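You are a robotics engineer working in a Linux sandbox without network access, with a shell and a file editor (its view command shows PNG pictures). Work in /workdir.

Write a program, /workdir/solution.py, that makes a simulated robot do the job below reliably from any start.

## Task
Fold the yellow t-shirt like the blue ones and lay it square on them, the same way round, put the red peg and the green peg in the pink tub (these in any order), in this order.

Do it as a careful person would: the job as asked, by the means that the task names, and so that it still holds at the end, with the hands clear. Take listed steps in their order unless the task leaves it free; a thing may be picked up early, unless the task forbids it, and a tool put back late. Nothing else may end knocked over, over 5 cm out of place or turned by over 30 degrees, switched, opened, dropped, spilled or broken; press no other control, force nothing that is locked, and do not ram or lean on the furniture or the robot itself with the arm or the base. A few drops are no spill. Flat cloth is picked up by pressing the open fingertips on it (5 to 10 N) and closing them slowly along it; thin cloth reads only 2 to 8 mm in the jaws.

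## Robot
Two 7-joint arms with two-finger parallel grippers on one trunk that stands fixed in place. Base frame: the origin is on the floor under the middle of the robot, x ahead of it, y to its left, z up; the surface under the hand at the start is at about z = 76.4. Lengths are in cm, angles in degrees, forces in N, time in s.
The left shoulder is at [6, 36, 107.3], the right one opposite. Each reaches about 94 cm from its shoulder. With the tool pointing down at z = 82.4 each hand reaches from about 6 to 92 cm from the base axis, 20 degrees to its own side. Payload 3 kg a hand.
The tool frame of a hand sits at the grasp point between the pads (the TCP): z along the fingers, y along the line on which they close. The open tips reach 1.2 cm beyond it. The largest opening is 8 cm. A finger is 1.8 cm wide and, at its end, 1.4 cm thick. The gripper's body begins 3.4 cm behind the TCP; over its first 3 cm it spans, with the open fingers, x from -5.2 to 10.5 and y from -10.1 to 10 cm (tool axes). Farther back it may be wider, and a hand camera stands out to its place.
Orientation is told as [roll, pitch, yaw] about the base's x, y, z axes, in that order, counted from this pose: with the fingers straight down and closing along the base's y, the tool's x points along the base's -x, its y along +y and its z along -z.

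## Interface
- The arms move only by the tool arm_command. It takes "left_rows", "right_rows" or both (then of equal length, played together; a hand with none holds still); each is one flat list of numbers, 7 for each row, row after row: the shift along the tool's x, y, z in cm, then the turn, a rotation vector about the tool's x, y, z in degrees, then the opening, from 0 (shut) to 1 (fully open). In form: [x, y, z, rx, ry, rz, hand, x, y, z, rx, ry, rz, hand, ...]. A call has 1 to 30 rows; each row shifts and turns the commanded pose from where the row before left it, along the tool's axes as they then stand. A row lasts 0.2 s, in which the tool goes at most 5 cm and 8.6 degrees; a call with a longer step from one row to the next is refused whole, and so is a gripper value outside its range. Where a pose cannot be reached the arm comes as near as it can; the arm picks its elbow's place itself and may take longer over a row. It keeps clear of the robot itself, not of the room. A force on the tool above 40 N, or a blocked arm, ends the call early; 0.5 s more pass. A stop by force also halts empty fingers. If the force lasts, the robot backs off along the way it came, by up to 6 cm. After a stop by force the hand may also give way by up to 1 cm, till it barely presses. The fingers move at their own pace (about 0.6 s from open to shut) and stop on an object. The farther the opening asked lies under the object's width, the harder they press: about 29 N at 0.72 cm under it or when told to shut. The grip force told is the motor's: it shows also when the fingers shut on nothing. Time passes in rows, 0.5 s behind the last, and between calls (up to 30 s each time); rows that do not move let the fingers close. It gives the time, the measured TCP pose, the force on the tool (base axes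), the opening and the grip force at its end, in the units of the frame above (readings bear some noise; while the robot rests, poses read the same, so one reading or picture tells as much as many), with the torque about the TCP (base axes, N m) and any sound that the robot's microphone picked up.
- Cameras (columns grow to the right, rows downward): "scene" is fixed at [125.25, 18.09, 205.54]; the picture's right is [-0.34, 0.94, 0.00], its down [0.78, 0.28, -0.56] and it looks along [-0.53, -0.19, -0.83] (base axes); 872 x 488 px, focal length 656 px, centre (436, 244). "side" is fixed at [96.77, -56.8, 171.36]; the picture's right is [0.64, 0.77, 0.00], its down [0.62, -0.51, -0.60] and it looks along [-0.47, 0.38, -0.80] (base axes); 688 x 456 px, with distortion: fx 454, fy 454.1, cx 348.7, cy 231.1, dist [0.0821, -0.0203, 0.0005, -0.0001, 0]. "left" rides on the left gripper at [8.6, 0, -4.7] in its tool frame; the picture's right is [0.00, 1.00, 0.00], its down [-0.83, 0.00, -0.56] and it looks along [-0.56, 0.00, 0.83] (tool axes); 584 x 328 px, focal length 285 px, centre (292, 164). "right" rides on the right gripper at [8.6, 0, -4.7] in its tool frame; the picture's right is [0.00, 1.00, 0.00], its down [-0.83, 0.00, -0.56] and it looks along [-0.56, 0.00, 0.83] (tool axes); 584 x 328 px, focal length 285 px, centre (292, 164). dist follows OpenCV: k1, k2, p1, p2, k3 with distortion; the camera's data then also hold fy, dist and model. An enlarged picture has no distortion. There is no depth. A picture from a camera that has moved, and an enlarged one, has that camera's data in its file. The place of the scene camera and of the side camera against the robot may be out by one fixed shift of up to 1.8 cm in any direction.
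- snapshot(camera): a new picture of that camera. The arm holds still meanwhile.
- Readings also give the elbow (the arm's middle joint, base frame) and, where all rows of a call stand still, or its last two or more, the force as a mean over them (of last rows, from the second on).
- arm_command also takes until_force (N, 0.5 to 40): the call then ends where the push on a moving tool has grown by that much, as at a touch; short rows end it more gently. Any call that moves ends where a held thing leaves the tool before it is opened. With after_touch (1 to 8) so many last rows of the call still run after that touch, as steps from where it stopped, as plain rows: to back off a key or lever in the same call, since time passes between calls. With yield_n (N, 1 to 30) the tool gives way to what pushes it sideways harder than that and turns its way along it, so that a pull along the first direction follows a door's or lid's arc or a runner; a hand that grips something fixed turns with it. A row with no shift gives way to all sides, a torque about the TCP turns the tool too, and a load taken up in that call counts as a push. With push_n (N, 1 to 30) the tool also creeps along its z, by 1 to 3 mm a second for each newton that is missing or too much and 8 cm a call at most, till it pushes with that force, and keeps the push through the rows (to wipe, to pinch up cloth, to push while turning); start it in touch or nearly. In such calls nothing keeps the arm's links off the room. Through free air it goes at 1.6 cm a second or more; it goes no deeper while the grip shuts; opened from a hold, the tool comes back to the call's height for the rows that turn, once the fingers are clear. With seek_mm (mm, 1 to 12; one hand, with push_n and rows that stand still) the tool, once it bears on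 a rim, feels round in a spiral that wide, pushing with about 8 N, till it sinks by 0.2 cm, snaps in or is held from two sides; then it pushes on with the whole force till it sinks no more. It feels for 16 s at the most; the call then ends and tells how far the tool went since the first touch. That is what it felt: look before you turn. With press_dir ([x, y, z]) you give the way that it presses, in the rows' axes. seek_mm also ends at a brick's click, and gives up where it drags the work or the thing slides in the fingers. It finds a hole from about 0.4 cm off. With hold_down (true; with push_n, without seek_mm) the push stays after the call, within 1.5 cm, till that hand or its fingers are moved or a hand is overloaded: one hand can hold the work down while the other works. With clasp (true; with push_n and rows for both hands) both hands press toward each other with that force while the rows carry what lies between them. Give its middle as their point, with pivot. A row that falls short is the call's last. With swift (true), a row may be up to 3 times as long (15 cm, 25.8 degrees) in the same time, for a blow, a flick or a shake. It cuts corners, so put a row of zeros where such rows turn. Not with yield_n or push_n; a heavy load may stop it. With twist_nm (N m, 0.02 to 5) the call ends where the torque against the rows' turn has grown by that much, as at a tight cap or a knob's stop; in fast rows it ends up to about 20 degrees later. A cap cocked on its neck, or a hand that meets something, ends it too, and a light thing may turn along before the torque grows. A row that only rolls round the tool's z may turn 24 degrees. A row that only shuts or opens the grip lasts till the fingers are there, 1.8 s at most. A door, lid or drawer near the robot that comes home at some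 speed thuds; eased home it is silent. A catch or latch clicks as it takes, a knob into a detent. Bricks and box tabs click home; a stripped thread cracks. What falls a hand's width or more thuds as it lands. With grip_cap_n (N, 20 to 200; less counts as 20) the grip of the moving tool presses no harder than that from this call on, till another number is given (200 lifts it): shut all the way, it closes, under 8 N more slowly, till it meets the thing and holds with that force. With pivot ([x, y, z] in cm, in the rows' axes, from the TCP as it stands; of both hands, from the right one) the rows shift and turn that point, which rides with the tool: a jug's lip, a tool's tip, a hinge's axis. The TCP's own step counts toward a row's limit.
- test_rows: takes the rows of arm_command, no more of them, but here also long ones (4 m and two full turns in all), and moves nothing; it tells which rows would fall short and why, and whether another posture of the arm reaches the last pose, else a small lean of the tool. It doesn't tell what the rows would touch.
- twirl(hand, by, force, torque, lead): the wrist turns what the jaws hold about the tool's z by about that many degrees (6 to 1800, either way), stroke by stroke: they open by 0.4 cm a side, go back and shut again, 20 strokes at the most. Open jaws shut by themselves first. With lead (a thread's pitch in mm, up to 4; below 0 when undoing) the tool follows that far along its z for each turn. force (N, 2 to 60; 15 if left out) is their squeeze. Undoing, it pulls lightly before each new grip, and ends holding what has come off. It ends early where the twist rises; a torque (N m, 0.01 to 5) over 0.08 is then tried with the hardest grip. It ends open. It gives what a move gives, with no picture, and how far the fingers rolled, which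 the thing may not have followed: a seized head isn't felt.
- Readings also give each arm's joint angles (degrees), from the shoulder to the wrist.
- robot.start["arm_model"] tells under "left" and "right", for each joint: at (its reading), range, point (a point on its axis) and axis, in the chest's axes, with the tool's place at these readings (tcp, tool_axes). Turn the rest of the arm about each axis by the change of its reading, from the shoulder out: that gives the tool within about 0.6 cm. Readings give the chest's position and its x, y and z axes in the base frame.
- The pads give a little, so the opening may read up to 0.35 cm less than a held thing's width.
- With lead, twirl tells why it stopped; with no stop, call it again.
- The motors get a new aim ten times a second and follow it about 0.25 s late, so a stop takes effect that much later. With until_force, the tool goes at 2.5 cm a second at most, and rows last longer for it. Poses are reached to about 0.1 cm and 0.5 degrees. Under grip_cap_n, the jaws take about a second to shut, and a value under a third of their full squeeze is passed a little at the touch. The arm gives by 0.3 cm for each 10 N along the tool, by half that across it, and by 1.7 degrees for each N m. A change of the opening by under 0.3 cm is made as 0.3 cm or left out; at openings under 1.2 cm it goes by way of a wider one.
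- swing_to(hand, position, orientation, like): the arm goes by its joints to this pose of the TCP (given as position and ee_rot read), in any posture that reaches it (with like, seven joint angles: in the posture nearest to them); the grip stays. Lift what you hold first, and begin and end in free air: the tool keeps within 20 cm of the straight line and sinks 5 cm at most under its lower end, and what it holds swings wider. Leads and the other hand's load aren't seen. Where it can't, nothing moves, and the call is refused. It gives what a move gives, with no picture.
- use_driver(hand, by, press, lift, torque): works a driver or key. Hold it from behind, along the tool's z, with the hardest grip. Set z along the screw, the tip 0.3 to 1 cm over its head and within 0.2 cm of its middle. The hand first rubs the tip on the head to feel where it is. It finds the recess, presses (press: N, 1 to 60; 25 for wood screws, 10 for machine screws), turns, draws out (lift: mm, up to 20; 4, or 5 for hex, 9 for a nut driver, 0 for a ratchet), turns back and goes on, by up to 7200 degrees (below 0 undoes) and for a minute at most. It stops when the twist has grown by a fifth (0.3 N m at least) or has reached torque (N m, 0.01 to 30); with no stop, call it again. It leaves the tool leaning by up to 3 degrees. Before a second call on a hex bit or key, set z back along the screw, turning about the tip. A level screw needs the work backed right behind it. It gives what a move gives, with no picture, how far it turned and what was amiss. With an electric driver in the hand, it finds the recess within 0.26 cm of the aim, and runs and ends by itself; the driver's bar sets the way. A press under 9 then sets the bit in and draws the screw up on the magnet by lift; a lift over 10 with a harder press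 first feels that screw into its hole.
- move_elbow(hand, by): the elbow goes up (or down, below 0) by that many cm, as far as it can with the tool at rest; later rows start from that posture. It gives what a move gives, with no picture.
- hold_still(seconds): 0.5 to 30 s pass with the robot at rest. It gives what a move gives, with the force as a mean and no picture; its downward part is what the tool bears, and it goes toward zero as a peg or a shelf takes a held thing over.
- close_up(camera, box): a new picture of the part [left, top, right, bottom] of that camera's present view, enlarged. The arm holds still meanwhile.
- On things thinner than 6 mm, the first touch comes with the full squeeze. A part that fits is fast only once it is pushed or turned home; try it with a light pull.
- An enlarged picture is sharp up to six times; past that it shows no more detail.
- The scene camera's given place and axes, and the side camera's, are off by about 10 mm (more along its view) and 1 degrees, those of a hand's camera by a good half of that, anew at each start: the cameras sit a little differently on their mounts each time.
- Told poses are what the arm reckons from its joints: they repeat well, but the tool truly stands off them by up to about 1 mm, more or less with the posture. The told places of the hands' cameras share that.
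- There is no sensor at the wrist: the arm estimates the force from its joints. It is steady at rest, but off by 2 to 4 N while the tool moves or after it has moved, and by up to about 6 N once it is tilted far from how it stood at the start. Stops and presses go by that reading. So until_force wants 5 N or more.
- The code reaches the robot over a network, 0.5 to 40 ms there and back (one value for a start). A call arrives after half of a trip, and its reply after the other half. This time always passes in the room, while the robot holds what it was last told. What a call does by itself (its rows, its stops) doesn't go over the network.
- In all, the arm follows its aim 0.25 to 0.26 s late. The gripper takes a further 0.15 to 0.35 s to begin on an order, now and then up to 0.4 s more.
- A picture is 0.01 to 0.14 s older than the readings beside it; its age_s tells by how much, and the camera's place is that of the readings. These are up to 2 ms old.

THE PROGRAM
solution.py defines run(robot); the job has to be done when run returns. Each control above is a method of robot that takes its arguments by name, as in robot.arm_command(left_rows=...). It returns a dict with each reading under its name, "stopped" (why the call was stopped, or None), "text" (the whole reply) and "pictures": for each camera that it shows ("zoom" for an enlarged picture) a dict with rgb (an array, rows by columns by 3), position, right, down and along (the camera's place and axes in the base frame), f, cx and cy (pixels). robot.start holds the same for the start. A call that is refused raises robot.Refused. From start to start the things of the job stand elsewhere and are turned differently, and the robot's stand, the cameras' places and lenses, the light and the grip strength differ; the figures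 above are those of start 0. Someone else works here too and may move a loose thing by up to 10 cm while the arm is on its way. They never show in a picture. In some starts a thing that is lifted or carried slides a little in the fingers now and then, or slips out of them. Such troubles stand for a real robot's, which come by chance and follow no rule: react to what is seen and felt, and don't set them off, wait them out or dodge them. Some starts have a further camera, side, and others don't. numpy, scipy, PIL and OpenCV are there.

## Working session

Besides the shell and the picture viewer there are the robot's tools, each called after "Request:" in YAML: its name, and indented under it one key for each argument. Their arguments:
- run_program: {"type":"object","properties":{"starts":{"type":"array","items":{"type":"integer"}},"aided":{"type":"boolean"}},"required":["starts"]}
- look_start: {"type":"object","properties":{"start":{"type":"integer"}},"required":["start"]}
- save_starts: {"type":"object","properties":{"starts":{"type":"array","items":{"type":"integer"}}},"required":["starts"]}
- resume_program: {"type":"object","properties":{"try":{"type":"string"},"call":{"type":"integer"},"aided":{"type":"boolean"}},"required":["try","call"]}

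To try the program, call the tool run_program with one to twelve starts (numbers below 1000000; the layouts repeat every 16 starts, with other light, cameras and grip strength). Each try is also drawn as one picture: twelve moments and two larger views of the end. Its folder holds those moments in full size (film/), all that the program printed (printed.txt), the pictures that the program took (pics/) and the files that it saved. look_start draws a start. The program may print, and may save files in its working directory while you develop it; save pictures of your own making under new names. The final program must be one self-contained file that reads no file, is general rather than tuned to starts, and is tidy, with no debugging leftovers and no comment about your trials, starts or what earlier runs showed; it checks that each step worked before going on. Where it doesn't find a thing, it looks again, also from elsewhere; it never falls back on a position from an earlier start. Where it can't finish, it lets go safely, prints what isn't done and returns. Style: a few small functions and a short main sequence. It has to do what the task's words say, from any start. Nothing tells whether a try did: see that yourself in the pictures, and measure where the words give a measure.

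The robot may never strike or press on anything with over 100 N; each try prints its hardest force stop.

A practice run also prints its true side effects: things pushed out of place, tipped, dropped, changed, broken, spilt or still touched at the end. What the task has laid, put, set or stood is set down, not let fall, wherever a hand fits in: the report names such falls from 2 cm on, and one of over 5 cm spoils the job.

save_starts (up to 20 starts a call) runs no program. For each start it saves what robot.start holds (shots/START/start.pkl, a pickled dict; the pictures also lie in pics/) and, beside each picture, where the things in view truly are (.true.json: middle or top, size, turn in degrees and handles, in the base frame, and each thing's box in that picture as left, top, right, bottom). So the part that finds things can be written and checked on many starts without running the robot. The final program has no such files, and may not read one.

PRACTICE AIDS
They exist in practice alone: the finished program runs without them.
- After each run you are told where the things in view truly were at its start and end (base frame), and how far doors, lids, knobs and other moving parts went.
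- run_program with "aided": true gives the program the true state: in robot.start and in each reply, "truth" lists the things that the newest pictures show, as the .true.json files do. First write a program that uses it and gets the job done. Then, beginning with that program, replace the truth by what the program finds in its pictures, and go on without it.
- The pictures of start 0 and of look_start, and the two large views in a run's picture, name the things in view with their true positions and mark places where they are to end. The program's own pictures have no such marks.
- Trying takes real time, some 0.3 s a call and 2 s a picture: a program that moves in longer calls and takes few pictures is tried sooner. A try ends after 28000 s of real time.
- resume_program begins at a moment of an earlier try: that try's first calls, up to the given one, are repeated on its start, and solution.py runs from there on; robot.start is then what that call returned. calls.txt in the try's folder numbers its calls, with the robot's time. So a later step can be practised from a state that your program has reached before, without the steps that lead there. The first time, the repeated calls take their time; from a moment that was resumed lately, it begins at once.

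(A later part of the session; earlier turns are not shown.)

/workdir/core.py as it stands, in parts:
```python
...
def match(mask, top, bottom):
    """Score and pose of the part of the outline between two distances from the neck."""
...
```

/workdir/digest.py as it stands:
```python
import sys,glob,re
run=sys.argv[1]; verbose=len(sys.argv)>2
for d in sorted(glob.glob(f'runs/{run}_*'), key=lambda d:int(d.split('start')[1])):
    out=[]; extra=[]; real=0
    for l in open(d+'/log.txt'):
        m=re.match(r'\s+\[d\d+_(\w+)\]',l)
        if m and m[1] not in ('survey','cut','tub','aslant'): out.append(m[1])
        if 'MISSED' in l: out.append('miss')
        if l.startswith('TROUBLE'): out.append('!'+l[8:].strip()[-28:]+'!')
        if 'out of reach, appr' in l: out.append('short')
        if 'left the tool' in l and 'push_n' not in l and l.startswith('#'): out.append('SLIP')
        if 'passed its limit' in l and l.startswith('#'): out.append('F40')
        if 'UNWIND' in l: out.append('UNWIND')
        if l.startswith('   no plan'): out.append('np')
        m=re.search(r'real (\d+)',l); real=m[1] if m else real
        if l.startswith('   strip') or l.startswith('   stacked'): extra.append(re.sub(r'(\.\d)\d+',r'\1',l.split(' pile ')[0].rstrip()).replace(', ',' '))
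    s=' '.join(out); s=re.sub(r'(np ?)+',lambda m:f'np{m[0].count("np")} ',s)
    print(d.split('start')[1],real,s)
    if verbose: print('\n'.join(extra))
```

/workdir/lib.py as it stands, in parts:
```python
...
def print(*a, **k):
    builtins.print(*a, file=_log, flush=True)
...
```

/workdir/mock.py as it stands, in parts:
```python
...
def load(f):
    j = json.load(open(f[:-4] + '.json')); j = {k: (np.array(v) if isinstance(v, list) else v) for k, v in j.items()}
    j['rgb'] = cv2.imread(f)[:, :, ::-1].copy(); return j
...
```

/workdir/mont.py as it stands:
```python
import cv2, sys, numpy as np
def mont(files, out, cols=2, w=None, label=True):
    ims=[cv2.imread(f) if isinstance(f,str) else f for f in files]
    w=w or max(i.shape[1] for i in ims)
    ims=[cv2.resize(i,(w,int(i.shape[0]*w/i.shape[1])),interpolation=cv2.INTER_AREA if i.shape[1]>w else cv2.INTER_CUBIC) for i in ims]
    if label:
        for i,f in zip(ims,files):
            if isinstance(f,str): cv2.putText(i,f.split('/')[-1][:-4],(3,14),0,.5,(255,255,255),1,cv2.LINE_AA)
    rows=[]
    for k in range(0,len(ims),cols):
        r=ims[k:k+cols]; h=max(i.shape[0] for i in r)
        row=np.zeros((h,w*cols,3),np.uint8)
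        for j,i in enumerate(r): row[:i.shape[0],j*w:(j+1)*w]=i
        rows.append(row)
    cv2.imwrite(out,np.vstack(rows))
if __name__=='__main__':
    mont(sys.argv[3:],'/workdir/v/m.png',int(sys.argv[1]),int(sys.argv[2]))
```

```bash
cd /workdir && python3 digest.py 022 v | cut -c1-330; python3 digest.py 023
```

```text
16 2660 trail trail tips trail trail tips tips side side first strip stacked
   strip [73.2  6.8 57.3  1. ] [[9.9 9.9 9.3 9.3 8.5] [-9.6 -10.1 -10.1 -9.0 -8.2]] print [ 3.3 -0.4] len 43.6
   stacked [[10.7 10.9 10.9 10.8 10.6 10.5 10.2 10.1 10.1] [-9.3 -10.8 -11.5 -11.5 -11.3 -10.7 -10.4 -10.1 -10.0]] down 0.7 23.5 print [3.9 0. ]
17 2129 trail trail tips side side first strip stacked peg peg
   strip [60.8 16.2 60.9  1. ] [[8.5 8.2 8.2 8.2 8.2] [-7.9 -8.3 -8.4 -8.5 -8.3]] print [0.4 0.3] len 43.7
   stacked [[9.1 9.4 9.2 9.0 8.9 8.5 8.5 8.4 8.6] [-8.9 -8.7 -8.7 -8.6 -8.6 -8.7 -8.8 -9.0 -9.0]] down 1.2 23.3 print [-0.   1.3]
18 2668 trail trail tips trail tips np22 trail tips side first strip stacked
   strip [62.6 13.9 59.5  1. ] [[8.9 8.6 8.5 8.6 8.6] [-8.3 -8.4 -9.0 -9.0 -8.5]] print [0.3 0. ] len 44.0
   stacked [[10.5 11.0 11.0 10.8 10.2 9.8 9.5 9.2 9.2] [-10.0 -9.8 -9.8 -9.2 -9.2 -9.0 -9.0 -9.0 -8.8]] down 0.3 23.3 print [0.5 0.7]
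19 2598 trail trail tips F40 !pose is now the measured one! trail trail tips trail trail trail trail !e t-shirt would not lie flat!

20 2101 trail trail tips side side first strip stacked peg peg
   strip [66.4 21.  60.2  1. ] [[8.2 8.2 8.4 8.5 8.6] [-7.8 -8.4 -8.9 -8.6 -8.2]] print [-0.2  1.2] len 44.5
   stacked [[8.8 8.8 8.5 8.5 8.2 8.2 8.2 8.2 8.5] [-9.2 -9.5 -9.5 -9.5 -9.5 -9.5 -9.3 -9.0 -8.8]] down 0.8 23.5 print [-1.2  2.4]
21 2141 trail trail tips side side first strip stacked peg peg
   strip [58.4 20.1 60.9  1. ] [[8.3 9.1 10.1 10.3 9.1] [-8.6 -9.6 -9.8 -9.8 -9.3]] print [2.5 0. ] len 43.3
   stacked [[10.2 10.2 10.3 10.0 9.9 9.9 9.7 9.8 9.8] [-10.4 -11.1 -11.0 -11.0 -11.1 -11.1 -10.8 -10.3 -10.0]] down 0.4 23.6 print [2.  0.6]
23 2673 trail trail tips trail trail tips np21 tips trail tips np1 trail trail !e t-shirt would not lie flat!

24 2078 trail trail tips side side first strip stacked peg peg
   strip [67.9 17.  58.7  1. ] [[9.1 9.0 8.7 8.9 8.2] [-9.0 -9.5 -9.4 -8.5 -7.7]] print [ 2.9 -1.1] len 43.5
   stacked [[10.4 10.4 10.4 10.4 10.4 10.1 9.6 9.4 8.9] [-9.1 -10.1 -10.6 -10.6 -10.4 -10.1 -9.9 -9.9 -9.4]] down 0.5 23.8 print [ 3.1 -0. ]
27 2531 trail trail trail tips trail tips side first strip stacked peg peg
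   strip [72.1 15.8 58.4  1. ] [[8.8 8.9 8.9 8.8 8.4] [-7.9 -9.5 -9.6 -8.7 -8.2]] print [1.5 0.5] len 43.7
   stacked [[9.6 10.0 10.0 9.9 9.8 9.4 9.3 9.2 9.1] [-10.0 -10.1 -10.1 -9.7 -9.6 -9.5 -9.6 -9.9 -9.4]] down 0.5 23.2 print [1.2 1.2]
28 2580 trail trail tips side side first strip short short short short short short !a pose was out of reach! short trail short trail tips !e t-shirt would not lie flat!
   strip [77.2 10.5 59.6  1. ] [[8.8 8.7 8.9 8.7 8.8] [-8.4 -8.9 -9.3 -8.8 -8.5]] print [1.5 0.3] len 43.5
29 2561 trail SLIP !pose is now the measured one! trail trail tips tips side side SLIP !pose is now the measured one! trail trail trail !e t-shirt would not lie flat!

31 2071 trail trail tips side side first strip stacked peg peg
   strip [72.  15.6 59.6  1. ] [[8.4 8.1 8.1 8.2 8.0] [-7.7 -8.3 -8.6 -8.1 -8.1]] print [1.  0.6] len 43.8
   stacked [[9.6 9.6 9.4 9.1 8.9 8.6 8.4 8.4 8.4] [-7.9 -8.4 -8.6 -8.6 -8.6 -8.6 -8.4 -8.4 -8.4]] down 0.2 22.7 print [1.  1.3]
32 3974 trail trail tips UNWIND side side first strip stacked !s not lie neatly on the pile! trail trail trail tips side side trail tips UNWIND trail !e t-shirt would not lie flat!
34 3979 trail UNWIND trail tips UNWIND trail np2 trail tips np28 tips trail np2 trail trail tips trail UNWIND tips side side side trail UNWIND !e t-shirt would not lie flat! trail UNWIND trail !e t-shirt would not lie flat!
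35 4028 trail trail tips UNWIND side side first strip ! side folds came out crooked! tips tips tips trail tips np21 F40 miss F40 miss !a pinch took no cloth! tips np5 F40 miss F40 F40 tips UNWIND trail tips np21 F40 side !e t-shirt would not lie flat!
37 3952 trail trail tips UNWIND side side first strip stacked !s not lie neatly on the pile! trail np1 trail tips side tips F40 side side trail !e t-shirt would not lie flat!
38 3994 trail trail tips UNWIND side side first strip ! side folds came out crooked! tips trail trail tips trail UNWIND tips short !a pose was out of reach! tips side side first strip ! side folds came out crooked! tips !e t-shirt would not lie flat!
39 4008 trail UNWIND trail tips UNWIND side UNWIND side first short short short strip stacked !s not lie neatly on the pile! trail UNWIND trail tips UNWIND trail trail tips trail tips trail !e t-shirt would not lie flat!
40 4145 trail trail tips UNWIND side side first strip stacked !s not lie neatly on the pile! trail miss trail tips side side side first strip stacked !s not lie neatly on the pile!
41 3920 trail trail tips UNWIND side side first strip stacked !s not lie neatly on the pile! trail trail tips short short short short short short !a pose was out of reach! tips short short short short short short !a pose was out of reach! tips short short short short short short !a pose was out of reach! tips trail UNWIND tips np28 tips F40 miss F40 miss !a pinch took no cloth! tips np28 tips F40 miss F40 miss !a pinch took no cloth! tips F40 side !e t-shirt would not lie flat!
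42 2263 trail trail tips UNWIND side side side first strip stacked peg peg
44 4038 trail trail tips UNWIND trail tips trail np2 trail tips side side side first strip stacked !s not lie neatly on the pile! trail trail trail trail !e t-shirt would not lie flat!
45 2120 trail UNWIND trail tips np4 F40 side UNWIND side first short short short short strip stacked peg peg peg
46 4044 trail trail tips UNWIND trail UNWIND trail tips short side UNWIND short side trail trail tips side short side trail !e t-shirt would not lie flat! trail tips side short side !e t-shirt would not lie flat!
```

```bash
cd /workdir && grep -n "def fold_sides" -A 12 src_022/c_shirt.py | cut -c1-200; cat t3.py | head -30; cat > tp.py <<'E'
import sys,glob,re,cv2,numpy as np
from itertools import combinations
out=[]
for run in sys.argv[1:]:
  for d in sorted(glob.glob(f'runs/{run}_*'), key=lambda d:int(d.split('start')[1])):
    ev=[]
    for l in open(d+'/log.txt'):
        m=re.match(r'\s+\[d(\d+)_(\w+)\]',l)
        if m and m[2] in('first','side','trail','tips'): ev.append([int(m[1]),m[2],True])
        if l.startswith('   no plan') and ev: ev[-1][2]=False
        if l.startswith('   plan') and ev: ev[-1][2]=True
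        if l.startswith('TROUBLE'): ev.append([0,'T',True])
    ev=[e for e in ev if e[2]]
    for i,e in enumerate(ev[:-1]):
        if e[1]=='tips':
            m=np.load(f'{d}/m{e[0]:02d}_tips.npz')['mask']; P=np.argwhere(m).astype(np.float32)*.25
            h=cv2.convexHull(P)[:,0]; L=max(np.linalg.norm(a-b) for a,b in combinations(h,2))
            k=0
            while i-1-k>=0 and ev[i-1-k][1]=='trail': k+=1
            out.append((round(float(L),1),int(m.sum()/16),k,ev[i-1-k][1] if i-1-k>=0 else '-',ev[i+1][1],run,d.split('start')[1],e[0]))
for o in sorted(out): print(*o)
E
python3 tp.py 022 023
```

```text
246:def fold_sides(arms, room, shirt, lie):
247-    """Hang the shirt from one fold line, lay its lower side down and the body back over it; gives place and heading."""
248-    T, S, X, K = dev.P.get("T", 2.5), dev.P.get("S", 2.4), dev.P.get("X", 8.7), dev.P.get("K", 4.5)  # dev
249-    points = placed([(X, 4.2), (X, 40.3)], lie)
250-    dev.show("first", shirt.rgb, shirt.mask, [placed(OUTLINE, lie)], points)  # dev
251-    profile = [(S, -K, 38.5, T, 4.8), (S - 6, -K, 37.5, T, 2), (S + 17, -K, 19.5, T, 2.5), (7, 0, 6.5, T, 2), (1, 0, 3.4, T, 1.5), (0, 0, 2.6, 0.7, 1.5)]
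252-    places = [(lane_middle(room) + (ahead, shift) - SIDE_FOLD * toward(line - 90), line)
253-              for line, ahead, shift in product((60, 72, 84), (0, 4, -4), (0, 2, -3))]
254-    ends = hang(arms, room, points, norm(points[0] - points[1]), profile, places, bite=4.5)
255-    if not ends:
256-        raise Trouble("the side folds are out of reach")
257-    collar = heading(ends[0] - ends[1])
258-    return np.mean(ends, axis=0) + SIDE_FOLD * toward(collar - 90), collar
import glob,sys,cv2,numpy as np
sys.argv=sys.argv[:1]+['022'] if len(sys.argv)<2 else sys.argv
import solution as S, dev
dev.log=lambda *a,**k:None
def shirt(f):
    s=S.Shirt.__new__(S.Shirt); s.rgb=cv2.imread(f)[...,::-1].copy(); s.mask=np.load(f.replace('/p','/m').replace('.png','.npz'))['mask']; s.field=S.depth(s.mask); s.centre=S.centre(s.mask); return s
if __name__=='__main__':
  for f in sorted(glob.glob(f'runs/{sys.argv[1]}_*/p*_first.png')):
    s=shirt(f); sc,lie=s.sides()[0]
    print(f[14:],round(sc,2),round(s.misfit(lie),2),s.print_offset(lie))
37.8 428 2 T T 022 28 16
38.0 523 2 T tips 022 29 10
38.2 568 2 - T 022 19 5
38.7 516 2 - side 022 31 5
39.2 498 2 T side 023 40 18
40.2 505 2 T trail 022 19 10
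40.6 532 2 T trail 023 39 18
42.0 556 2 - trail 022 18 6
42.0 566 2 - trail 022 23 6
42.1 449 2 - trail 023 44 5
42.8 626 2 - trail 023 46 6
43.0 462 2 - trail 023 34 6
43.1 485 2 - side 022 17 8
43.3 489 2 tips trail 023 39 21
43.3 601 3 T side 023 32 18
43.4 488 2 - side 022 21 6
43.5 530 2 - side 022 24 5
43.6 537 2 tips trail 023 34 14
44.0 434 1 side trail 023 32 22
44.0 473 2 - side 022 20 6
44.3 520 2 - side 023 41 6
44.4 611 2 - trail 022 16 5
44.7 838 0 tips side 022 29 11
44.8 429 2 - side 023 39 7
44.8 632 0 side side 023 37 20
45.2 800 0 T trail 023 38 11
45.3 464 2 - side 023 38 6
45.3 616 2 tips trail 023 38 14
45.4 663 2 T side 023 37 18
45.4 791 0 T tips 023 35 11
45.7 597 1 tips side 022 27 11
45.8 544 2 - side 023 40 6
45.8 637 1 tips side 022 18 11
45.8 881 0 T T 023 38 25
45.9 434 1 tips trail 023 39 23
45.9 556 0 tips trail 023 35 13
46.0 513 2 - side 023 35 5
46.3 617 0 T T 023 41 20
46.3 643 1 tips T 023 38 17
46.4 611 2 side side 023 46 15
46.4 615 2 T T 023 41 18
46.4 617 0 T T 023 41 22
46.4 617 0 T trail 023 41 24
46.4 647 0 T side 023 38 19
46.5 520 2 - side 022 28 6
46.5 818 0 tips tips 023 35 12
46.7 683 2 - side 023 37 7
46.9 561 2 - side 023 32 6
46.9 665 1 tips side 023 34 16
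47.1 560 1 T side 023 46 20
47.4 473 2 tips side 023 46 9
47.6 540 2 - side 023 42 7
47.6 631 1 tips side 023 44 10
47.8 603 1 tips trail 023 44 7
48.0 551 3 - trail 022 27 8
48.1 561 0 tips trail 023 35 17
48.2 634 2 tips trail 022 23 10
48.6 498 2 tips tips 022 16 8
49.2 590 1 tips trail 022 18 9
49.4 454 0 T tips 023 35 16
49.6 523 0 T side 023 41 33
49.6 524 0 T T 023 41 31
49.7 527 1 tips T 023 41 28
49.7 530 1 tips trail 023 34 10
50.0 439 1 tips trail 022 23 13
50.1 455 1 tips T 023 35 15
50.5 1083 0 tips side 022 16 9
50.7 595 2 - side 023 45 7
53.0 560 1 tips side 023 35 19
```

```bash
cd /workdir && cat > tr.py <<'E'
import sys,glob,json,re
d=sys.argv[1]; last={}
for f in sorted(glob.glob(d+'/truth*.json')):
    for t in json.load(open(f)):
        if 'yellow' in t['name']: continue
        p=t.get('middle') or t.get('top') or t.get('position')
        if p is None: continue
        k=t['name']
        if k not in last or max(abs(a-b) for a,b in zip(p,last[k]))>0.35: print(f[-8:-5],k,p,t.get('turn')); last[k]=p
E
python3 tr.py runs/023_start44; tail -42 runs/023_start44/log.txt | cut -c1-230
```

```text
002 pink tub [80.5, 36.0, 77.6] None
173 pink tub [79.6, 37.0, 77.6] None
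#170 t=487.1 real 3487 r1: [57.5  7.8 80. ] [ 0. -0. 90.] F[0.9 0.  0.2] o3.2 j[17 47 26]  
#171 t=488.3 real 3497 r3: [57.5  7.8 86.9] [ 0. -0. 90.] F[ 1.1  0.  -0.3] o3.2 j[15 40 29]  
#172 t=491.8 real 3506 l15: [ 36.1  50.  112.4] [  0.   0. -70.] F[-0.3  0.7  1.7] o7.96 j[-64 -50  31] r15: [ 62.2 -10.2 126.1] [  -0.   29. -180.] F[ 1.4  0.2 -0.9] o7.99 j[-9 -6 35]  
#173 snapshot {'camera': 'right'} [[58.0, -26.4, 76.6], [56.7, -20.8, 79.8], [54.1, 1.7, 78.4], [62.3, -18.4, 78.9]] [58.8, 4.1, 78.9] 0.33 81.8
   sides [(0.49, [66.7, -13.1, -4.8, 1.0], 27.6, [99.0, 99.0]), (0.44, [65.2, 0.5, 17.9, -1.0], 26.8, [99.0, 99.0])]
   [d21_trail]
   plan (0,) [('r', [57.0, -24.0, 79.0, 82.0, 0.0, 0.0], [58.0, 8.0, 80.0, 90.0, 0.0, 0.0])]
#175 t=496.0 real 3513 l15: [ 35.9  50.  112.4] [  0.   0. -70.] F[-1.2  1.6 -0.5] o3.38 j[-64 -50  31] r15: [ 57.1 -24.3  89.9] [-0.  0. 82.] F[1.5 1.1 1.9] o3.46 j[-18  13  30]  
#176 t=497.2 real 3518 r3: [ 57.  -24.2  79.9] [-0.  0. 82.] F[ 0.9 -0.8  0.2] o3.46 j[-12  27  22]  
#177 t=502.9 real 3565 r17: [ 57.2 -24.2  78. ] [-1. -0. 82.] F[2.6 0.6 6.7] o0.43 j[-10  30  20] {'push_n': 8} 
#178 t=510.0 real 3660 r29: [57.3  7.6 79.6] [ 1.  0. 90.] F[-0.1  0.3  2. ] o0.43 j[16 48 27]  
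#179 t=511.6 real 3677 r1: [57.2  7.7 79.6] [ 1.  0. 90.] F[-0.1  0.   0.3] o3.2 j[16 48 27]  
#180 t=512.8 real 3688 r3: [57.3  7.7 86.5] [ 1.  0. 90.] F[ 0.8  1.6 -1. ] o3.24 j[14 41 30]  
#181 t=516.3 real 3697 l15: [ 36.1  50.  112.4] [  0.   0. -70.] F[-0.3  0.9 -0.3] o7.99 j[-64 -49  31] r15: [ 62.2 -10.3 126.1] [ -0.  29. 180.] F[ 0.6  0.4 -2.3] o7.96 j[-12  -6  37]  
#182 snapshot {'camera': 'right'} [[57.8, 5.7, 78.4], [46.1, 2.8, 77.9], [50.0, -24.5, 77.4], [58.3, -20.5, 80.8]] [62.5, -23.7, 77.2] 0.32 83.6
   sides [(0.43, [62.1, -14.8, 346.1, 1.0], 26.8, [99.0, 99.0]), (0.44, [73.8, -24.9, 288.5, -1.0], 10.7, [99.0, 99.0])]
   [d22_trail]
   plan (0,) [('r', [50.0, -23.0, 79.0, 72.0, 0.0, 0.0], [58.0, 8.0, 80.0, 90.0, 0.0, 0.0])]
#184 t=520.5 real 3704 l16: [ 36.   50.  112.4] [  0.   0. -70.] F[-0.8  1.9  0.5] o3.38 j[-64 -49  31] r16: [ 50.5 -23.   90.1] [-0. -0. 72.] F[ 0.8  0.8 -0.4] o3.38 j[-22   3  38]  
#185 t=521.6 real 3707 r3: [ 50.5 -22.9  80. ] [ 0.  0. 72.] F[ 0.8 -0.4  1.6] o3.38 j[-17  22  29]  
#186 t=526.1 real 3750 r17: [ 50.6 -23.   78.1] [-0.  0. 72.] F[ 1.4 -1.6  8.3] o0.4 j[-14  25  25] {'push_n': 8} 
#187 t=532.4 real 3826 r29: [57.3  7.7 79.7] [ 0.  0. 90.] F[-0.2 -0.5  0.7] o0.4 j[14 49 30]  
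#188 t=533.5 real 3836 r1: [57.4  7.7 79.6] [ 0.  0. 90.] F[-0.6  0.2 -0.9] o3.17 j[14 49 30]  
#189 t=534.6 real 3845 r3: [57.4  7.6 86.6] [ 0.  0. 90.] F[ 2.6  0.9 -0.3] o3.17 j[12 42 33]  
#190 t=538.1 real 3853 l15: [ 36.   50.  112.4] [ -0.  -0. -70.] F[-0.8  0.2  0.3] o7.99 j[-64 -49  30] r15: [ 62.4 -10.3 126.1] [  -0.   29. -180.] F[ 2.7  2.5 -1. ] o7.99 j[-16  -6  41]  
#191 snapshot {'camera': 'right'} [[52.4, -16.8, 76.6], [66.1, -17.5, 77.5], [56.9, 6.5, 80.9], [61.2, 6.3, 76.5]] [67.0, 4.4, 78.3] 0.4 81.7
   sides [(0.52, [47.5, 2.6, 153.2, 1.0], 20.1, [99.0, 99.0]), (0.53, [54.2, -27.4, 247.1, -1.0], 8.5, [99.0, 99.0])]
   [d23_trail]
   plan (0,) [('r', [48.0, -22.0, 79.0, 64.0, 0.0, 0.0], [58.0, 8.0, 80.0, 90.0, 0.0, 0.0])]
#193 t=542.7 real 3861 l17: [ 36.   50.  112.4] [  0.   0. -70.] F[0.2 1.9 1.1] o3.38 j[-64 -49  30] r17: [ 47.9 -22.2  89.5] [ 0.  0. 64.] F[0.8 1.2 1.4] o3.46 j[-34   1  52]  
#194 t=543.8 real 3864 r3: [ 48.  -22.2  79.4] [-0.  0. 64.] F[0.1 0.  0.7] o3.46 j[-21  22  32]  
#195 t=554.3 real 3946 r17: [ 48.1 -22.1  77.9] [-0. -0. 65.] F[ 0.1 -0.6  8.2] o0.61 j[-18  24  29] {'push_n': 8} 
#196 t=560.9 real 4012 r30: [57.5  7.6 79.6] [ 0.  0. 90.] F[-0.1 -0.6  0.1] o0.43 j[13 50 32]  
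#197 t=562.0 real 4021 r1: [57.5  7.6 79.6] [ 0.  0. 90.] F[ 0.3 -0.2  0.6] o3.2 j[13 50 32]  
#198 t=563.1 real 4028 r3: [57.6  7.6 86.5] [ 0.  0. 90.] F[ 0.   1.6 -1.7] o3.24 j[10 43 35]  
TROUBLE the t-shirt would not lie flat
#199 t=564.3 real 4029 l1: [ 36.   50.  112.4] [  0.   0. -70.] F[-1.   1.2  1.3] o3.1 j[-64 -49  30] r1: [57.5  7.6 86.5] [ 0.  0. 90.] F[-0.1  1.8 -1.7] o3.24 j[10 43 35]  
#200 t=565.4 real 4031 l3: [ 36.   50.  119.5] [  0.   0. -70.] F[ 0.4  0.  -1.6] o3.1 j[-65 -48  27] r3: [57.6  7.6 93.5] [ 0.  0. 90.] F[-0.6  0.7 -1.1] o3.24 j[ 8 37 38]  
NOT DONE the t-shirt would not fold neatly onto the pile
#201 t=566.1 real 4032 l1: [ 36.   50.  119.4] [  0.   0. -70.] F[ 0.2  0.3 -1.2] o3.1 j[-65 -48  27] r1: [57.6  7.6 93.5] [ 0.  0. 90.] F[ 0.8  0.5 -0.9] o3.24 j[ 8 37 38]  
#202 t=567.3 real 4033 l3: [ 36.   50.  126.4] [  0.   0. -70.] F[ 0.4  0.7 -0.2] o3.1 j[-66 -46  25] r3: [ 57.6   7.6 100.6] [ 0.  0. 90.] F[ 1.4  1.3 -2.8] o3.24 j[ 7 32 40]  
#203 t=570.9 real 4038 l15: [ 36.   50.  112.4] [  0.   0. -70.] F[ 0.2  1.5 -0.2] o3.1 j[-63 -49  30] r15: [ 36.1 -50.  112.4] [-0. -0. 70.] F[ 1.4  2.3 -2.3] o3.24 j[-30 -42   4]  
```

```bash
cd /workdir && sed -n '/d14_first/,/^#170/p' runs/023_start44/log.txt | cut -c1-300 | tail -24; ls runs/023_start44 | head -100 | tr '\n' ' '; python3 -c "
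import json
for t in json.load(open('runs/023_start44/truth002.json')): print({k:v for k,v in t.items() if k not in ('box',)})"
```

```text
#154 t=449.9 real 3211 l9: [ 54.2  12.3 113.1] [ -0.  29. 180.] F[-0.3  1.8  0.9] o7.99 j[-39 -35  62] r9: [ 36.1 -49.9 112.4] [ 0. -0. 70.] F[ 1.9  2.  -1. ] o7.99 j[-25 -41   0]  
#155 snapshot {'camera': 'left'} [[66.6, 34.8, 83.1], [64.9, 27.1, 83.0], [63.4, 27.0, 84.1], [62.4, 29.5, 82.1]] [68.8, 30.1, 81.6] 0.31 85.1
   [d17_aslant]
   stacked [[10.4, 10.6, 10.6, 10.6, 10.4, 10.1, 9.9, 9.6], [11.1, 11.4, 11.4, 10.6, 10.6, 10.4, 10.1, 9.6]] down 1.0 23.3 print [0.7 1.4] reach [11.1 11.4] blue 0.0 worst 2.2 18
   [d18_stacked]
TROUBLE the t-shirt does not lie neatly on the pile
#156 t=451.4 real 3214 l1: [ 54.2  12.3 113.1] [ -0.  29. 180.] F[-0.8  0.6  1. ] o3.17 j[-39 -35  62] r1: [ 36.1 -49.9 112.4] [ 0. -0. 70.] F[ 2.1  1.1 -1.2] o3.24 j[-25 -41   0]  
#157 t=452.7 real 3216 l4: [ 50.4  12.4 120.1] [ -0.  29. 180.] F[-0.6  0.5  1.2] o3.17 j[-31 -43  52] r4: [ 36.1 -50.  119.4] [ 0. -0. 70.] F[ 0.4  0.  -0.5] o3.24 j[-24 -41   0]  
#158 t=457.1 real 3221 l16: [ 35.7  49.8 112.3] [ -0.  -0. -70.] F[1.1 1.5 1. ] o7.99 j[-65 -50  31] r16: [ 62.2 -10.4 126.1] [  0.  29. 180.] F[ 1.2 -0.1 -1.1] o7.99 j[ 7 -5 20]  
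#159 snapshot {'camera': 'right'} [[66.6, 34.8, 83.1], [64.9, 27.1, 83.0], [63.4, 27.0, 84.1], [62.4, 29.5, 82.1]] [68.8, 30.1, 81.6] 0.31 85.1
   [d19_cut]
#160 t=461.6 real 3228 l16: [ 52.7  35.5 126.1] [   0.   29. -180.] F[-0.5  1.3  0.9] o7.99 j[-33 -37  26] r16: [ 36.1 -50.  112.3] [ 0. -0. 70.] F[1.8 1.  0.4] o7.99 j[-26 -41   0]  
#161 snapshot {'camera': 'left'} [[66.6, 34.8, 83.1], [64.9, 27.1, 83.0], [63.4, 27.0, 84.1], [62.4, 29.5, 82.1]] [68.8, 30.1, 81.6] 0.31 85.1
#162 t=463.8 real 3231 l4: [ 53.   29.6 113.1] [  -0.   29. -180.] F[-0.4  2.6  1.3] o7.99 j[-30 -35  37] r4: [ 36.1 -50.  112.4] [ 0. -0. 70.] F[ 0.4  1.9 -1.3] o7.99 j[-26 -42   1]  
#163 snapshot {'camera': 'left'} [[66.6, 34.8, 83.1], [64.9, 27.1, 83.0], [63.4, 27.0, 84.1], [62.4, 29.5, 82.1]] [68.8, 30.1, 81.6] 0.31 85.1
   sides [(0.51, [42.4, 24.2, 237.1, 1.0], 19.3, [5.3, -4.3]), (0.49, [42.5, 37.5, 118.6, -1.0], 18.9, [6.3, -5.3])]
   [d20_trail]
   plan (0,) [('r', [67.0, 22.0, 84.0, 177.0, 18.0, -1.0], [58.0, 8.0, 80.0, 90.0, 0.0, 0.0])]
#165 t=468.8 real 3240 l18: [ 36.   50.1 112.4] [  0.  -0. -70.] F[0.5 1.4 0.3] o3.46 j[-65 -49  31] r18: [63.4 21.8 94.9] [  0.  18. 176.] F[ 1.3 -1.  -0.3] o3.38 j[32 57 30]  
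#166 t=470.0 real 3245 r3: [66.4 21.7 85.2] [  0.  18. 177.] F[ 1.2  1.2 -0.5] o3.38 j[34 71 27]  
#167 t=475.7 real 3372 r17: [67.7 21.7 82.3] [ -0.  18. 176.] F[ 1.  -0.6  8.4] o0.4 j[39 82 25] {'push_n': 8} 
#168 t=483.1 real 3447 r30: [ 57.4 -15.5 101.3] [ 0.  0. 90.] F[ 1.7  0.2 -0.6] o0.4 j[-7  5 29]  
#169 t=485.2 real 3471 r7: [57.5  7.7 79.9] [ 0. -0. 90.] F[1.3 0.8 1. ] o0.4 j[17 47 26]  
#170 t=487.1 real 3487 r1: [57.5  7.8 80. ] [ 0. -0. 90.] F[0.9 0.  0.2] o3.2 j[17 47 26]  
calls.txt d01_survey.png d02_survey.png d03_trail.png d04_trail.png d05_tips.png d06_trail.png d07_tips.png d08_trail.png d09_trail.png d10_tips.png d11_side.png d12_side.png d13_side.png d14_first.png d15_strip.png d16_aslant.png d17_aslant.png d18_stacked.png d19_cut.png d20_trail.png d21_trail.png d22_trail.png d23_trail.png film film.png log.txt m01_survey.npz m02_survey.npz m03_trail.npz m04_trail.npz m05_tips.npz m06_trail.npz m07_tips.npz m08_trail.npz m09_trail.npz m10_tips.npz m11_side.npz m12_side.npz m13_side.npz m14_first.npz m15_strip.npz m16_aslant.npz m17_aslant.npz m18_stacked.npz m19_cut.npz m20_trail.npz m21_trail.npz m22_trail.npz m23_trail.npz p01_survey.png p02_survey.png p03_trail.png p04_trail.png p05_tips.png p06_trail.png p07_tips.png p08_trail.png p09_trail.png p10_tips.png p11_side.png p12_side.png p13_side.png p14_first.png p15_strip.png p16_aslant.png p17_aslant.png p18_stacked.png p19_cut.png p20_trail.png p21_trail.png p22_trail.png p23_trail.png pics printed.txt solution.py truth002.json truth004.json truth005.json truth007.json truth008.json truth010.json truth011.json truth013.json truth014.json truth016.json truth018.json truth020.json truth031.json truth040.json truth054.json truth065.json truth077.json truth087.json truth099.json truth109.json truth119.json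 truth129.json truth139.json truth141.json {'name': 'yellow t-shirt', 'centre': [54.5, -49.9, 78.6], 'corners': [[65.3, -47.6, 77.4], [49.8, -37.9, 76.9], [43.3, -50.9, 77.9], [54.1, -59.5, 78.0]], 'top_z': 82.9, 'own_corners': [[49.3, -51.9, 76.7], [54.9, -49.4, 76.6], [57.3, -56.4, 76.5], [50.9, -38.2, 76.6]], 'lies_open': 0.22, 'neck': [59.3, -46.8, 76.6]}
{'name': 'red peg', 'centre': [80.5, 26.5, 78.0], 'size': [6.0, 1.9, 1.6], 'yaw': 0.0, 'tilt': 0, 'foot_top_z': [77.2, 78.8]}
{'name': 'pink tub', 'top': [80.5, 36.0, 77.6], 'size': [7.2, 7.2], 'yaw': -90.0}
{'name': 'green peg', 'centre': [79.2, 18.7, 78.0], 'size': [6.0, 1.9, 1.6], 'yaw': -63.0, 'tilt': 0, 'foot_top_z': [77.2, 78.8]}
```

```bash
cd /workdir && python3 - <<'E'
import json,glob
for f in sorted(glob.glob('runs/023_start44/truth*.json'))[-14:]:
    print(f[-8:-5],[(t['name'][:5],t.get('centre') or t.get('top'),t.get('yaw')) for t in json.load(open(f)) if 'yellow' not in t['name']])
E
python3 - <<'E'
import sys; sys.path.insert(0,'/workdir')
from mont import mont
import cv2,glob
fs=sorted(glob.glob('/workdir/runs/023_start44/film/*'))
print(fs)
ims=[cv2.imread(f) for f in (fs[0],fs[-3],fs[-2],fs[-1])]
mont(ims,'/workdir/v/m.png',2,760)
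E
```

```text
109 [('red p', [80.5, 26.5, 78.0], 0.0), ('pink ', [80.5, 36.0, 77.6], -90.0), ('green', [79.2, 18.7, 78.0], -63.0), ('folde', [59.6, 30.5, 80.3], -89.0)]
119 [('red p', [80.5, 26.5, 78.0], 0.0), ('pink ', [80.5, 36.0, 77.6], -90.0), ('green', [79.2, 18.7, 78.0], -63.0), ('folde', [59.6, 30.5, 80.3], -89.0)]
129 [('red p', [80.5, 26.5, 78.0], 0.0), ('pink ', [80.5, 36.0, 77.6], -90.0), ('green', [79.2, 18.7, 78.0], -63.0), ('folde', [59.6, 30.5, 80.3], -89.0)]
139 [('red p', [80.5, 26.5, 78.0], 0.0), ('pink ', [80.5, 36.0, 77.6], -90.0), ('green', [79.2, 18.7, 78.0], -63.0), ('folde', [59.6, 30.5, 80.3], -89.0), ('folde', [59.5, 29.6, 78.2], -91.0), ('washi', [67.0, 30.0, 76.8], -90.0), ('peg t', [80.5, 36.0, 79.2], -90.0)]
141 [('red p', [80.5, 26.5, 78.0], 0.0), ('pink ', [80.5, 36.0, 77.6], -90.0), ('green', [79.2, 18.7, 78.0], -63.0), ('folde', [59.6, 30.5, 80.3], -89.0)]
151 [('red p', [80.5, 26.5, 78.0], 0.0), ('pink ', [80.5, 36.0, 77.6], -90.0), ('green', [79.2, 18.7, 78.0], -63.0), ('folde', [59.6, 30.5, 80.3], -89.0), ('folde', [59.5, 29.6, 78.2], -91.0), ('washi', [67.0, 30.0, 76.8], -90.0), ('peg t', [80.5, 36.0, 79.2], -90.0)]
153 [('red p', [80.5, 26.5, 78.0], 0.0), ('pink ', [80.5, 36.0, 77.6], -90.0), ('green', [79.2, 18.7, 78.0], -63.0), ('folde', [59.6, 30.5, 80.3], -89.0), ('folde', [59.5, 29.6, 78.2], -91.0), ('washi', [67.0, 30.0, 76.8], -90.0), ('peg t', [80.5, 36.0, 79.2], -90.0)]
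155 [('red p', [80.5, 26.5, 78.0], 0.0), ('pink ', [80.5, 36.0, 77.6], -90.0), ('green', [79.2, 18.7, 78.0], -63.0), ('folde', [59.6, 30.5, 80.3], -89.0), ('folde', [59.5, 29.6, 78.2], -91.0), ('washi', [67.0, 30.0, 76.8], -90.0)]
159 [('red p', [80.5, 26.5, 78.0], 0.0), ('pink ', [80.5, 36.0, 77.6], -90.0), ('green', [79.2, 18.7, 78.0], -63.0), ('folde', [59.6, 30.5, 80.3], -89.0)]
161 [('red p', [80.5, 26.5, 78.0], 0.0), ('pink ', [80.5, 36.0, 77.6], -90.0), ('green', [79.2, 18.7, 78.0], -63.0)]
163 [('red p', [80.5, 26.5, 78.0], 0.0), ('pink ', [80.5, 36.0, 77.6], -90.0), ('green', [79.2, 18.7, 78.0], -63.0), ('folde', [59.6, 30.5, 80.3], -89.0), ('folde', [59.5, 29.6, 78.2], -91.0), ('washi', [67.0, 30.0, 76.8], -90.0), ('peg t', [80.5, 36.0, 79.2], -90.0)]
173 [('red p', [79.4, 27.6, 78.0], 0.0), ('pink ', [79.6, 37.0, 77.6], -91.0), ('green', [78.0, 19.8, 78.0], -63.0), ('folde', [58.2, 32.2, 80.3], -90.0), ('folde', [58.1, 31.2, 78.2], -93.0)]
182 [('red p', [79.4, 27.6, 78.0], 0.0), ('pink ', [79.6, 37.0, 77.6], -91.0), ('green', [78.0, 19.8, 78.0], -63.0), ('folde', [58.2, 32.2, 80.3], -90.0), ('folde', [58.1, 31.2, 78.2], -93.0)]
191 [('red p', [79.4, 27.6, 78.0], 0.0), ('pink ', [79.6, 37.0, 77.6], -91.0), ('green', [78.0, 19.8, 78.0], -63.0), ('folde', [58.2, 32.2, 80.3], -90.0), ('folde', [58.1, 31.2, 78.2], -93.0)]
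['/workdir/runs/023_start44/film/00_0s.png', '/workdir/runs/023_start44/film/01_23s.png', '/workdir/runs/023_start44/film/02_53s.png', '/workdir/runs/023_start44/film/03_79s.png', '/workdir/runs/023_start44/film/04_100s.png', '/workdir/runs/023_start44/film/05_138s.png', '/workdir/runs/023_start44/film/06_184s.png', '/workdir/runs/023_start44/film/07_237s.png', '/workdir/runs/023_start44/film/08_299s.png', '/workdir/runs/023_start44/film/09_376s.png', '/workdir/runs/023_start44/film/10_476s.png', '/workdir/runs/023_start44/film/11_571s.png']
```

View /workdir/v/m.png

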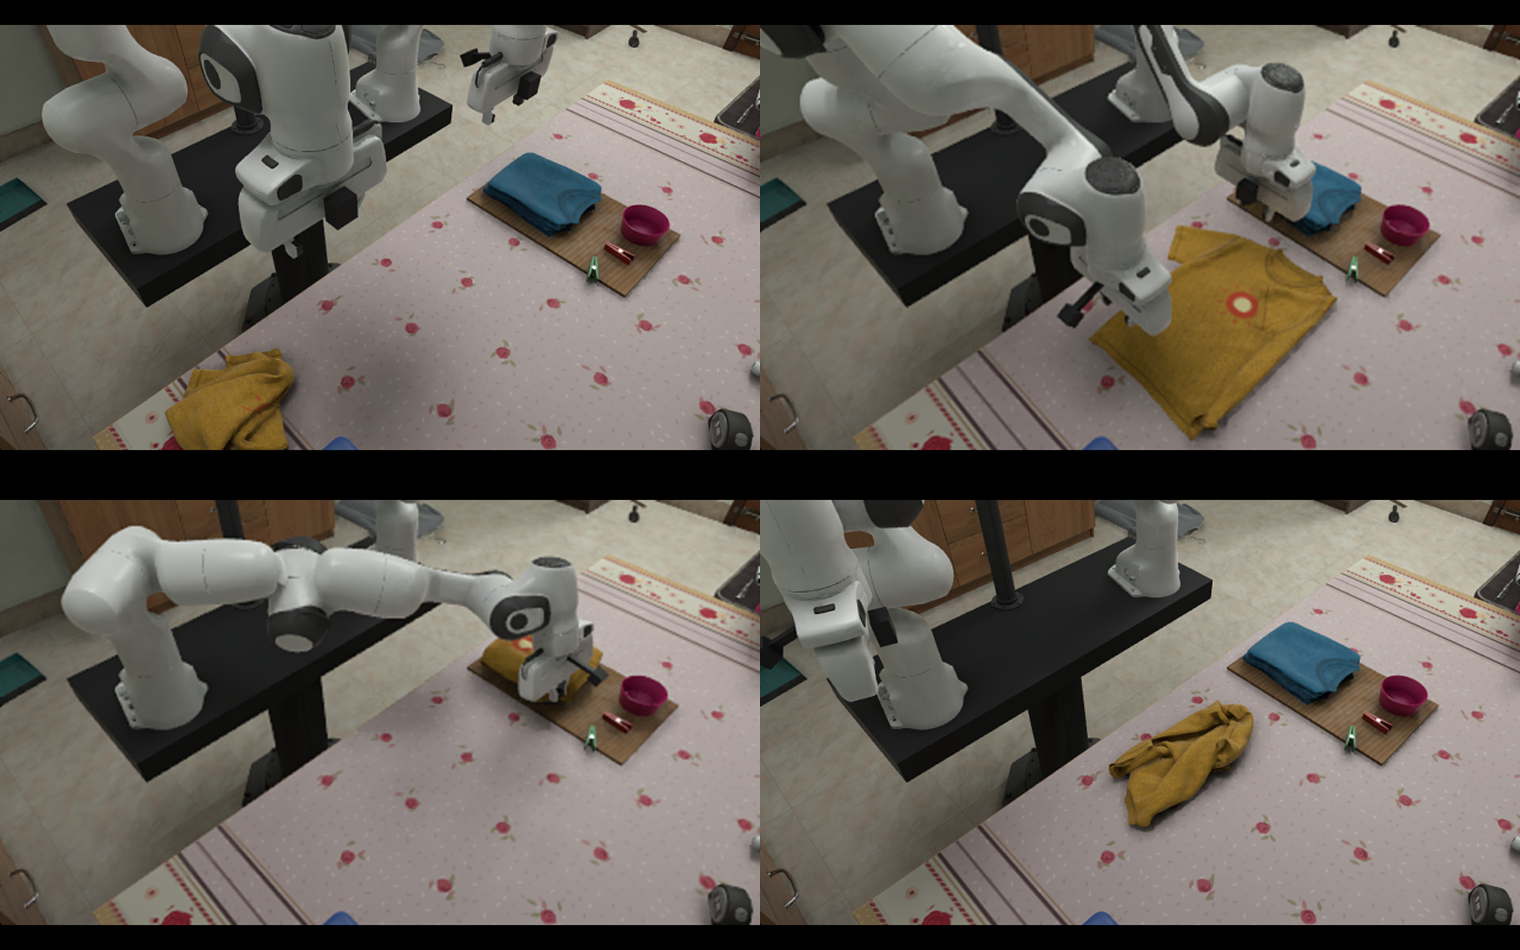

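```bash
cd /workdir && cat > nk.py <<'E'
import sys,glob,re,json,numpy as np
for run in sys.argv[1:]:
  for d in sorted(glob.glob(f'runs/{run}_*'), key=lambda d:int(d.split('start')[1])):
    n=None; pre=None
    for l in open(d+'/log.txt'):
        m=re.match(r'#(\d+) snapshot',l)
        if m: n=int(m[1])
        if l.startswith('   sides'): pre=eval(l[9:].replace('np.float64',''))[0]
        if l.startswith('   strip'):
            lie=np.array(l[l.index('[')+1:l.index(']')].split(),float); T=json.load(open(f'{d}/truth{n:03d}.json'))
            y=[t for t in T if 'yellow' in t['name']][0]; a=np.radians(lie[2]+90)
            sn=round(float((np.array(y['neck'][:2])-lie[:2])@[np.cos(a),np.sin(a)]),1)
            print(run,d.split('start')[1],'pre',pre[-1] if len(pre)>3 else '', 'strip print',re.search(r'print (\[.*?\])',l)[1],'neck',sn)
        if l.startswith('   stacked'):
            T=json.load(open(f'{d}/truth{n:03d}.json')); y=[t for t in T if 'yellow' in t['name']][0]; b=[t for t in T if 'folde' in t['name']]
            if b: print('       stack print',re.search(r'print (\[.*?\])',l)[1],'neck',np.round(np.array(y['neck'][:2])-b[0]['centre'][:2],1),'own',[np.round(np.array(c)-[*b[0]['centre'][:2],76.4],1).tolist() for c in y['own_corners']], round(y['top_z']-76.4,1))
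E
python3 nk.py 022 023
```

```text
022 16 pre True strip print [ 3.3 -0.4] neck 2.0
       stack print [3.9 0. ] neck [8.5 2.8] own [[4.1, 4.3, 5.9], [3.7, -5.6, 5.6], [3.3, -5.6, 5.1], [2.0, 0.9, 6.1]] 9.2
022 17 pre True strip print [0.4 0.3] neck -0.3
       stack print [-0.   1.3] neck [8.5 1.3] own [[6.3, 5.4, 5.5], [4.8, -0.7, 6.8], [2.2, 1.0, 5.7], [2.7, -5.3, 7.6]] 9.0
022 18 pre True strip print [0.3 0. ] neck 0.8
       stack print [0.5 0.7] neck [9.4 0.9] own [[6.0, 12.6, 0.9], [6.8, -3.6, 5.6], [2.8, 1.0, 5.9], [3.0, -3.5, 7.1]] 8.6
022 20 pre True strip print [-0.2  1.2] neck -1.3
       stack print [-1.2  2.4] neck [ 9.  -2.2] own [[7.6, 3.1, 5.5], [6.1, -0.6, 6.4], [0.1, 0.2, 6.6], [2.9, -4.1, 8.2]] 9.4
022 21 pre True strip print [2.5 0. ] neck -0.1
       stack print [2.  0.6] neck [9.2 1. ] own [[6.6, 4.7, 5.3], [5.7, -7.6, 5.4], [2.0, -6.3, 6.7], [4.1, -2.3, 6.6]] 8.6
022 24 pre True strip print [ 2.9 -1.1] neck 1.0
       stack print [ 3.1 -0. ] neck [9.3 1.7] own [[3.4, 5.0, 6.0], [3.1, -5.0, 5.7], [1.9, -1.8, 6.2], [4.3, -3.2, 6.8]] 9.1
022 27 pre True strip print [1.5 0.5] neck 1.0
       stack print [1.2 1.2] neck [9.6 0.8] own [[8.8, 5.3, 5.1], [5.0, -2.1, 6.9], [1.3, -1.7, 8.1], [1.8, -5.5, 8.5]] 9.5
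022 28 pre True strip print [1.5 0.3] neck 0.4
022 31 pre True strip print [1.  0.6] neck -0.2
       stack print [1.  1.3] neck [9.6 0.7] own [[8.5, 2.6, 6.1], [6.5, -2.8, 6.4], [2.1, 0.2, 5.4], [2.6, -5.2, 7.5]] 8.8
023 32 pre [1.3, 0.4] strip print [0.1 0.6] neck -0.3
       stack print [0.3 1.1] neck [9.2 1.5] own [[6.2, 11.8, 4.1], [6.5, -3.1, 6.2], [4.4, 0.0, 5.9], [4.2, 3.1, 6.0]] 8.6
023 35 pre [1.6, -0.8] strip print [ 0.1 -0.2] neck -0.9
023 37 pre [1.2, -0.1] strip print [ 0.3 -0.2] neck -0.8
       stack print [0.1 0.1] neck [9.4 0.9] own [[5.7, 10.6, 3.4], [6.5, -4.7, 6.1], [2.3, -1.4, 6.3], [3.9, 1.0, 6.9]] 8.9
023 38 pre [1.9, -0.5] strip print [ 1.6 -0.1] neck -0.1
023 38 pre [2.2, -0.6] strip print [2.7 0.4] neck 2.2
023 39 pre [1.5, 0.2] strip print [ 0.3 -0.4] neck -0.5
       stack print [-0.  0.] neck [10.1 -0.1] own [[7.4, 5.7, 5.8], [3.3, -7.4, 5.8], [3.0, -3.3, 5.7], [4.9, -1.4, 6.8]] 9.0
023 40 pre [1.2, 0.2] strip print [-0.4  0.6] neck -0.6
       stack print [-0.5  1.1] neck [ 9.  -0.2] own [[7.9, 6.8, 5.5], [6.0, -2.6, 6.5], [2.7, 0.2, 6.2], [3.4, -0.6, 8.1]] 8.8
023 40 pre [1.6, 0.5] strip print [-0.3  0.6] neck -1.5
       stack print [-0.6  1.1] neck [ 9.7 -0.3] own [[6.1, 8.0, 6.4], [8.0, -4.2, 6.5], [2.3, -2.6, 6.2], [4.6, 0.5, 6.3]] 8.7
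023 41 pre [1.8, -0.4] strip print [-0.4 -0.2] neck -1.5
       stack print [-1.1  0.3] neck [ 9.5 -2.5] own [[6.9, 3.9, 6.2], [3.3, -5.5, 5.6], [0.1, -4.1, 6.7], [3.4, -2.1, 7.1]] 8.9
023 42 pre [1.4, -0.1] strip print [ 0.5 -0.3] neck -0.6
       stack print [0.5 0.1] neck [9.9 0. ] own [[7.1, 4.6, 6.2], [5.6, -3.8, 5.6], [3.3, -0.7, 6.1], [5.0, -0.9, 7.5]] 9.0
023 44 pre [1.3, 1.0] strip print [0.5 0.8] neck -0.2
       stack print [0.7 1.4] neck [ 9.2 -0.4] own [[7.0, 4.3, 6.7], [5.3, -3.4, 6.6], [3.8, -3.5, 7.7], [2.8, -1.0, 5.7]] 8.7
023 45 pre [1.6, -0.6] strip print [ 0.8 -0.2] neck -0.6
       stack print [ 0.1 -0.2] neck [ 9.6 -0.9] own [[6.8, 4.7, 5.4], [6.7, -6.1, 5.6], [2.9, -1.8, 5.9], [3.5, -1.8, 7.8]] 8.6
```

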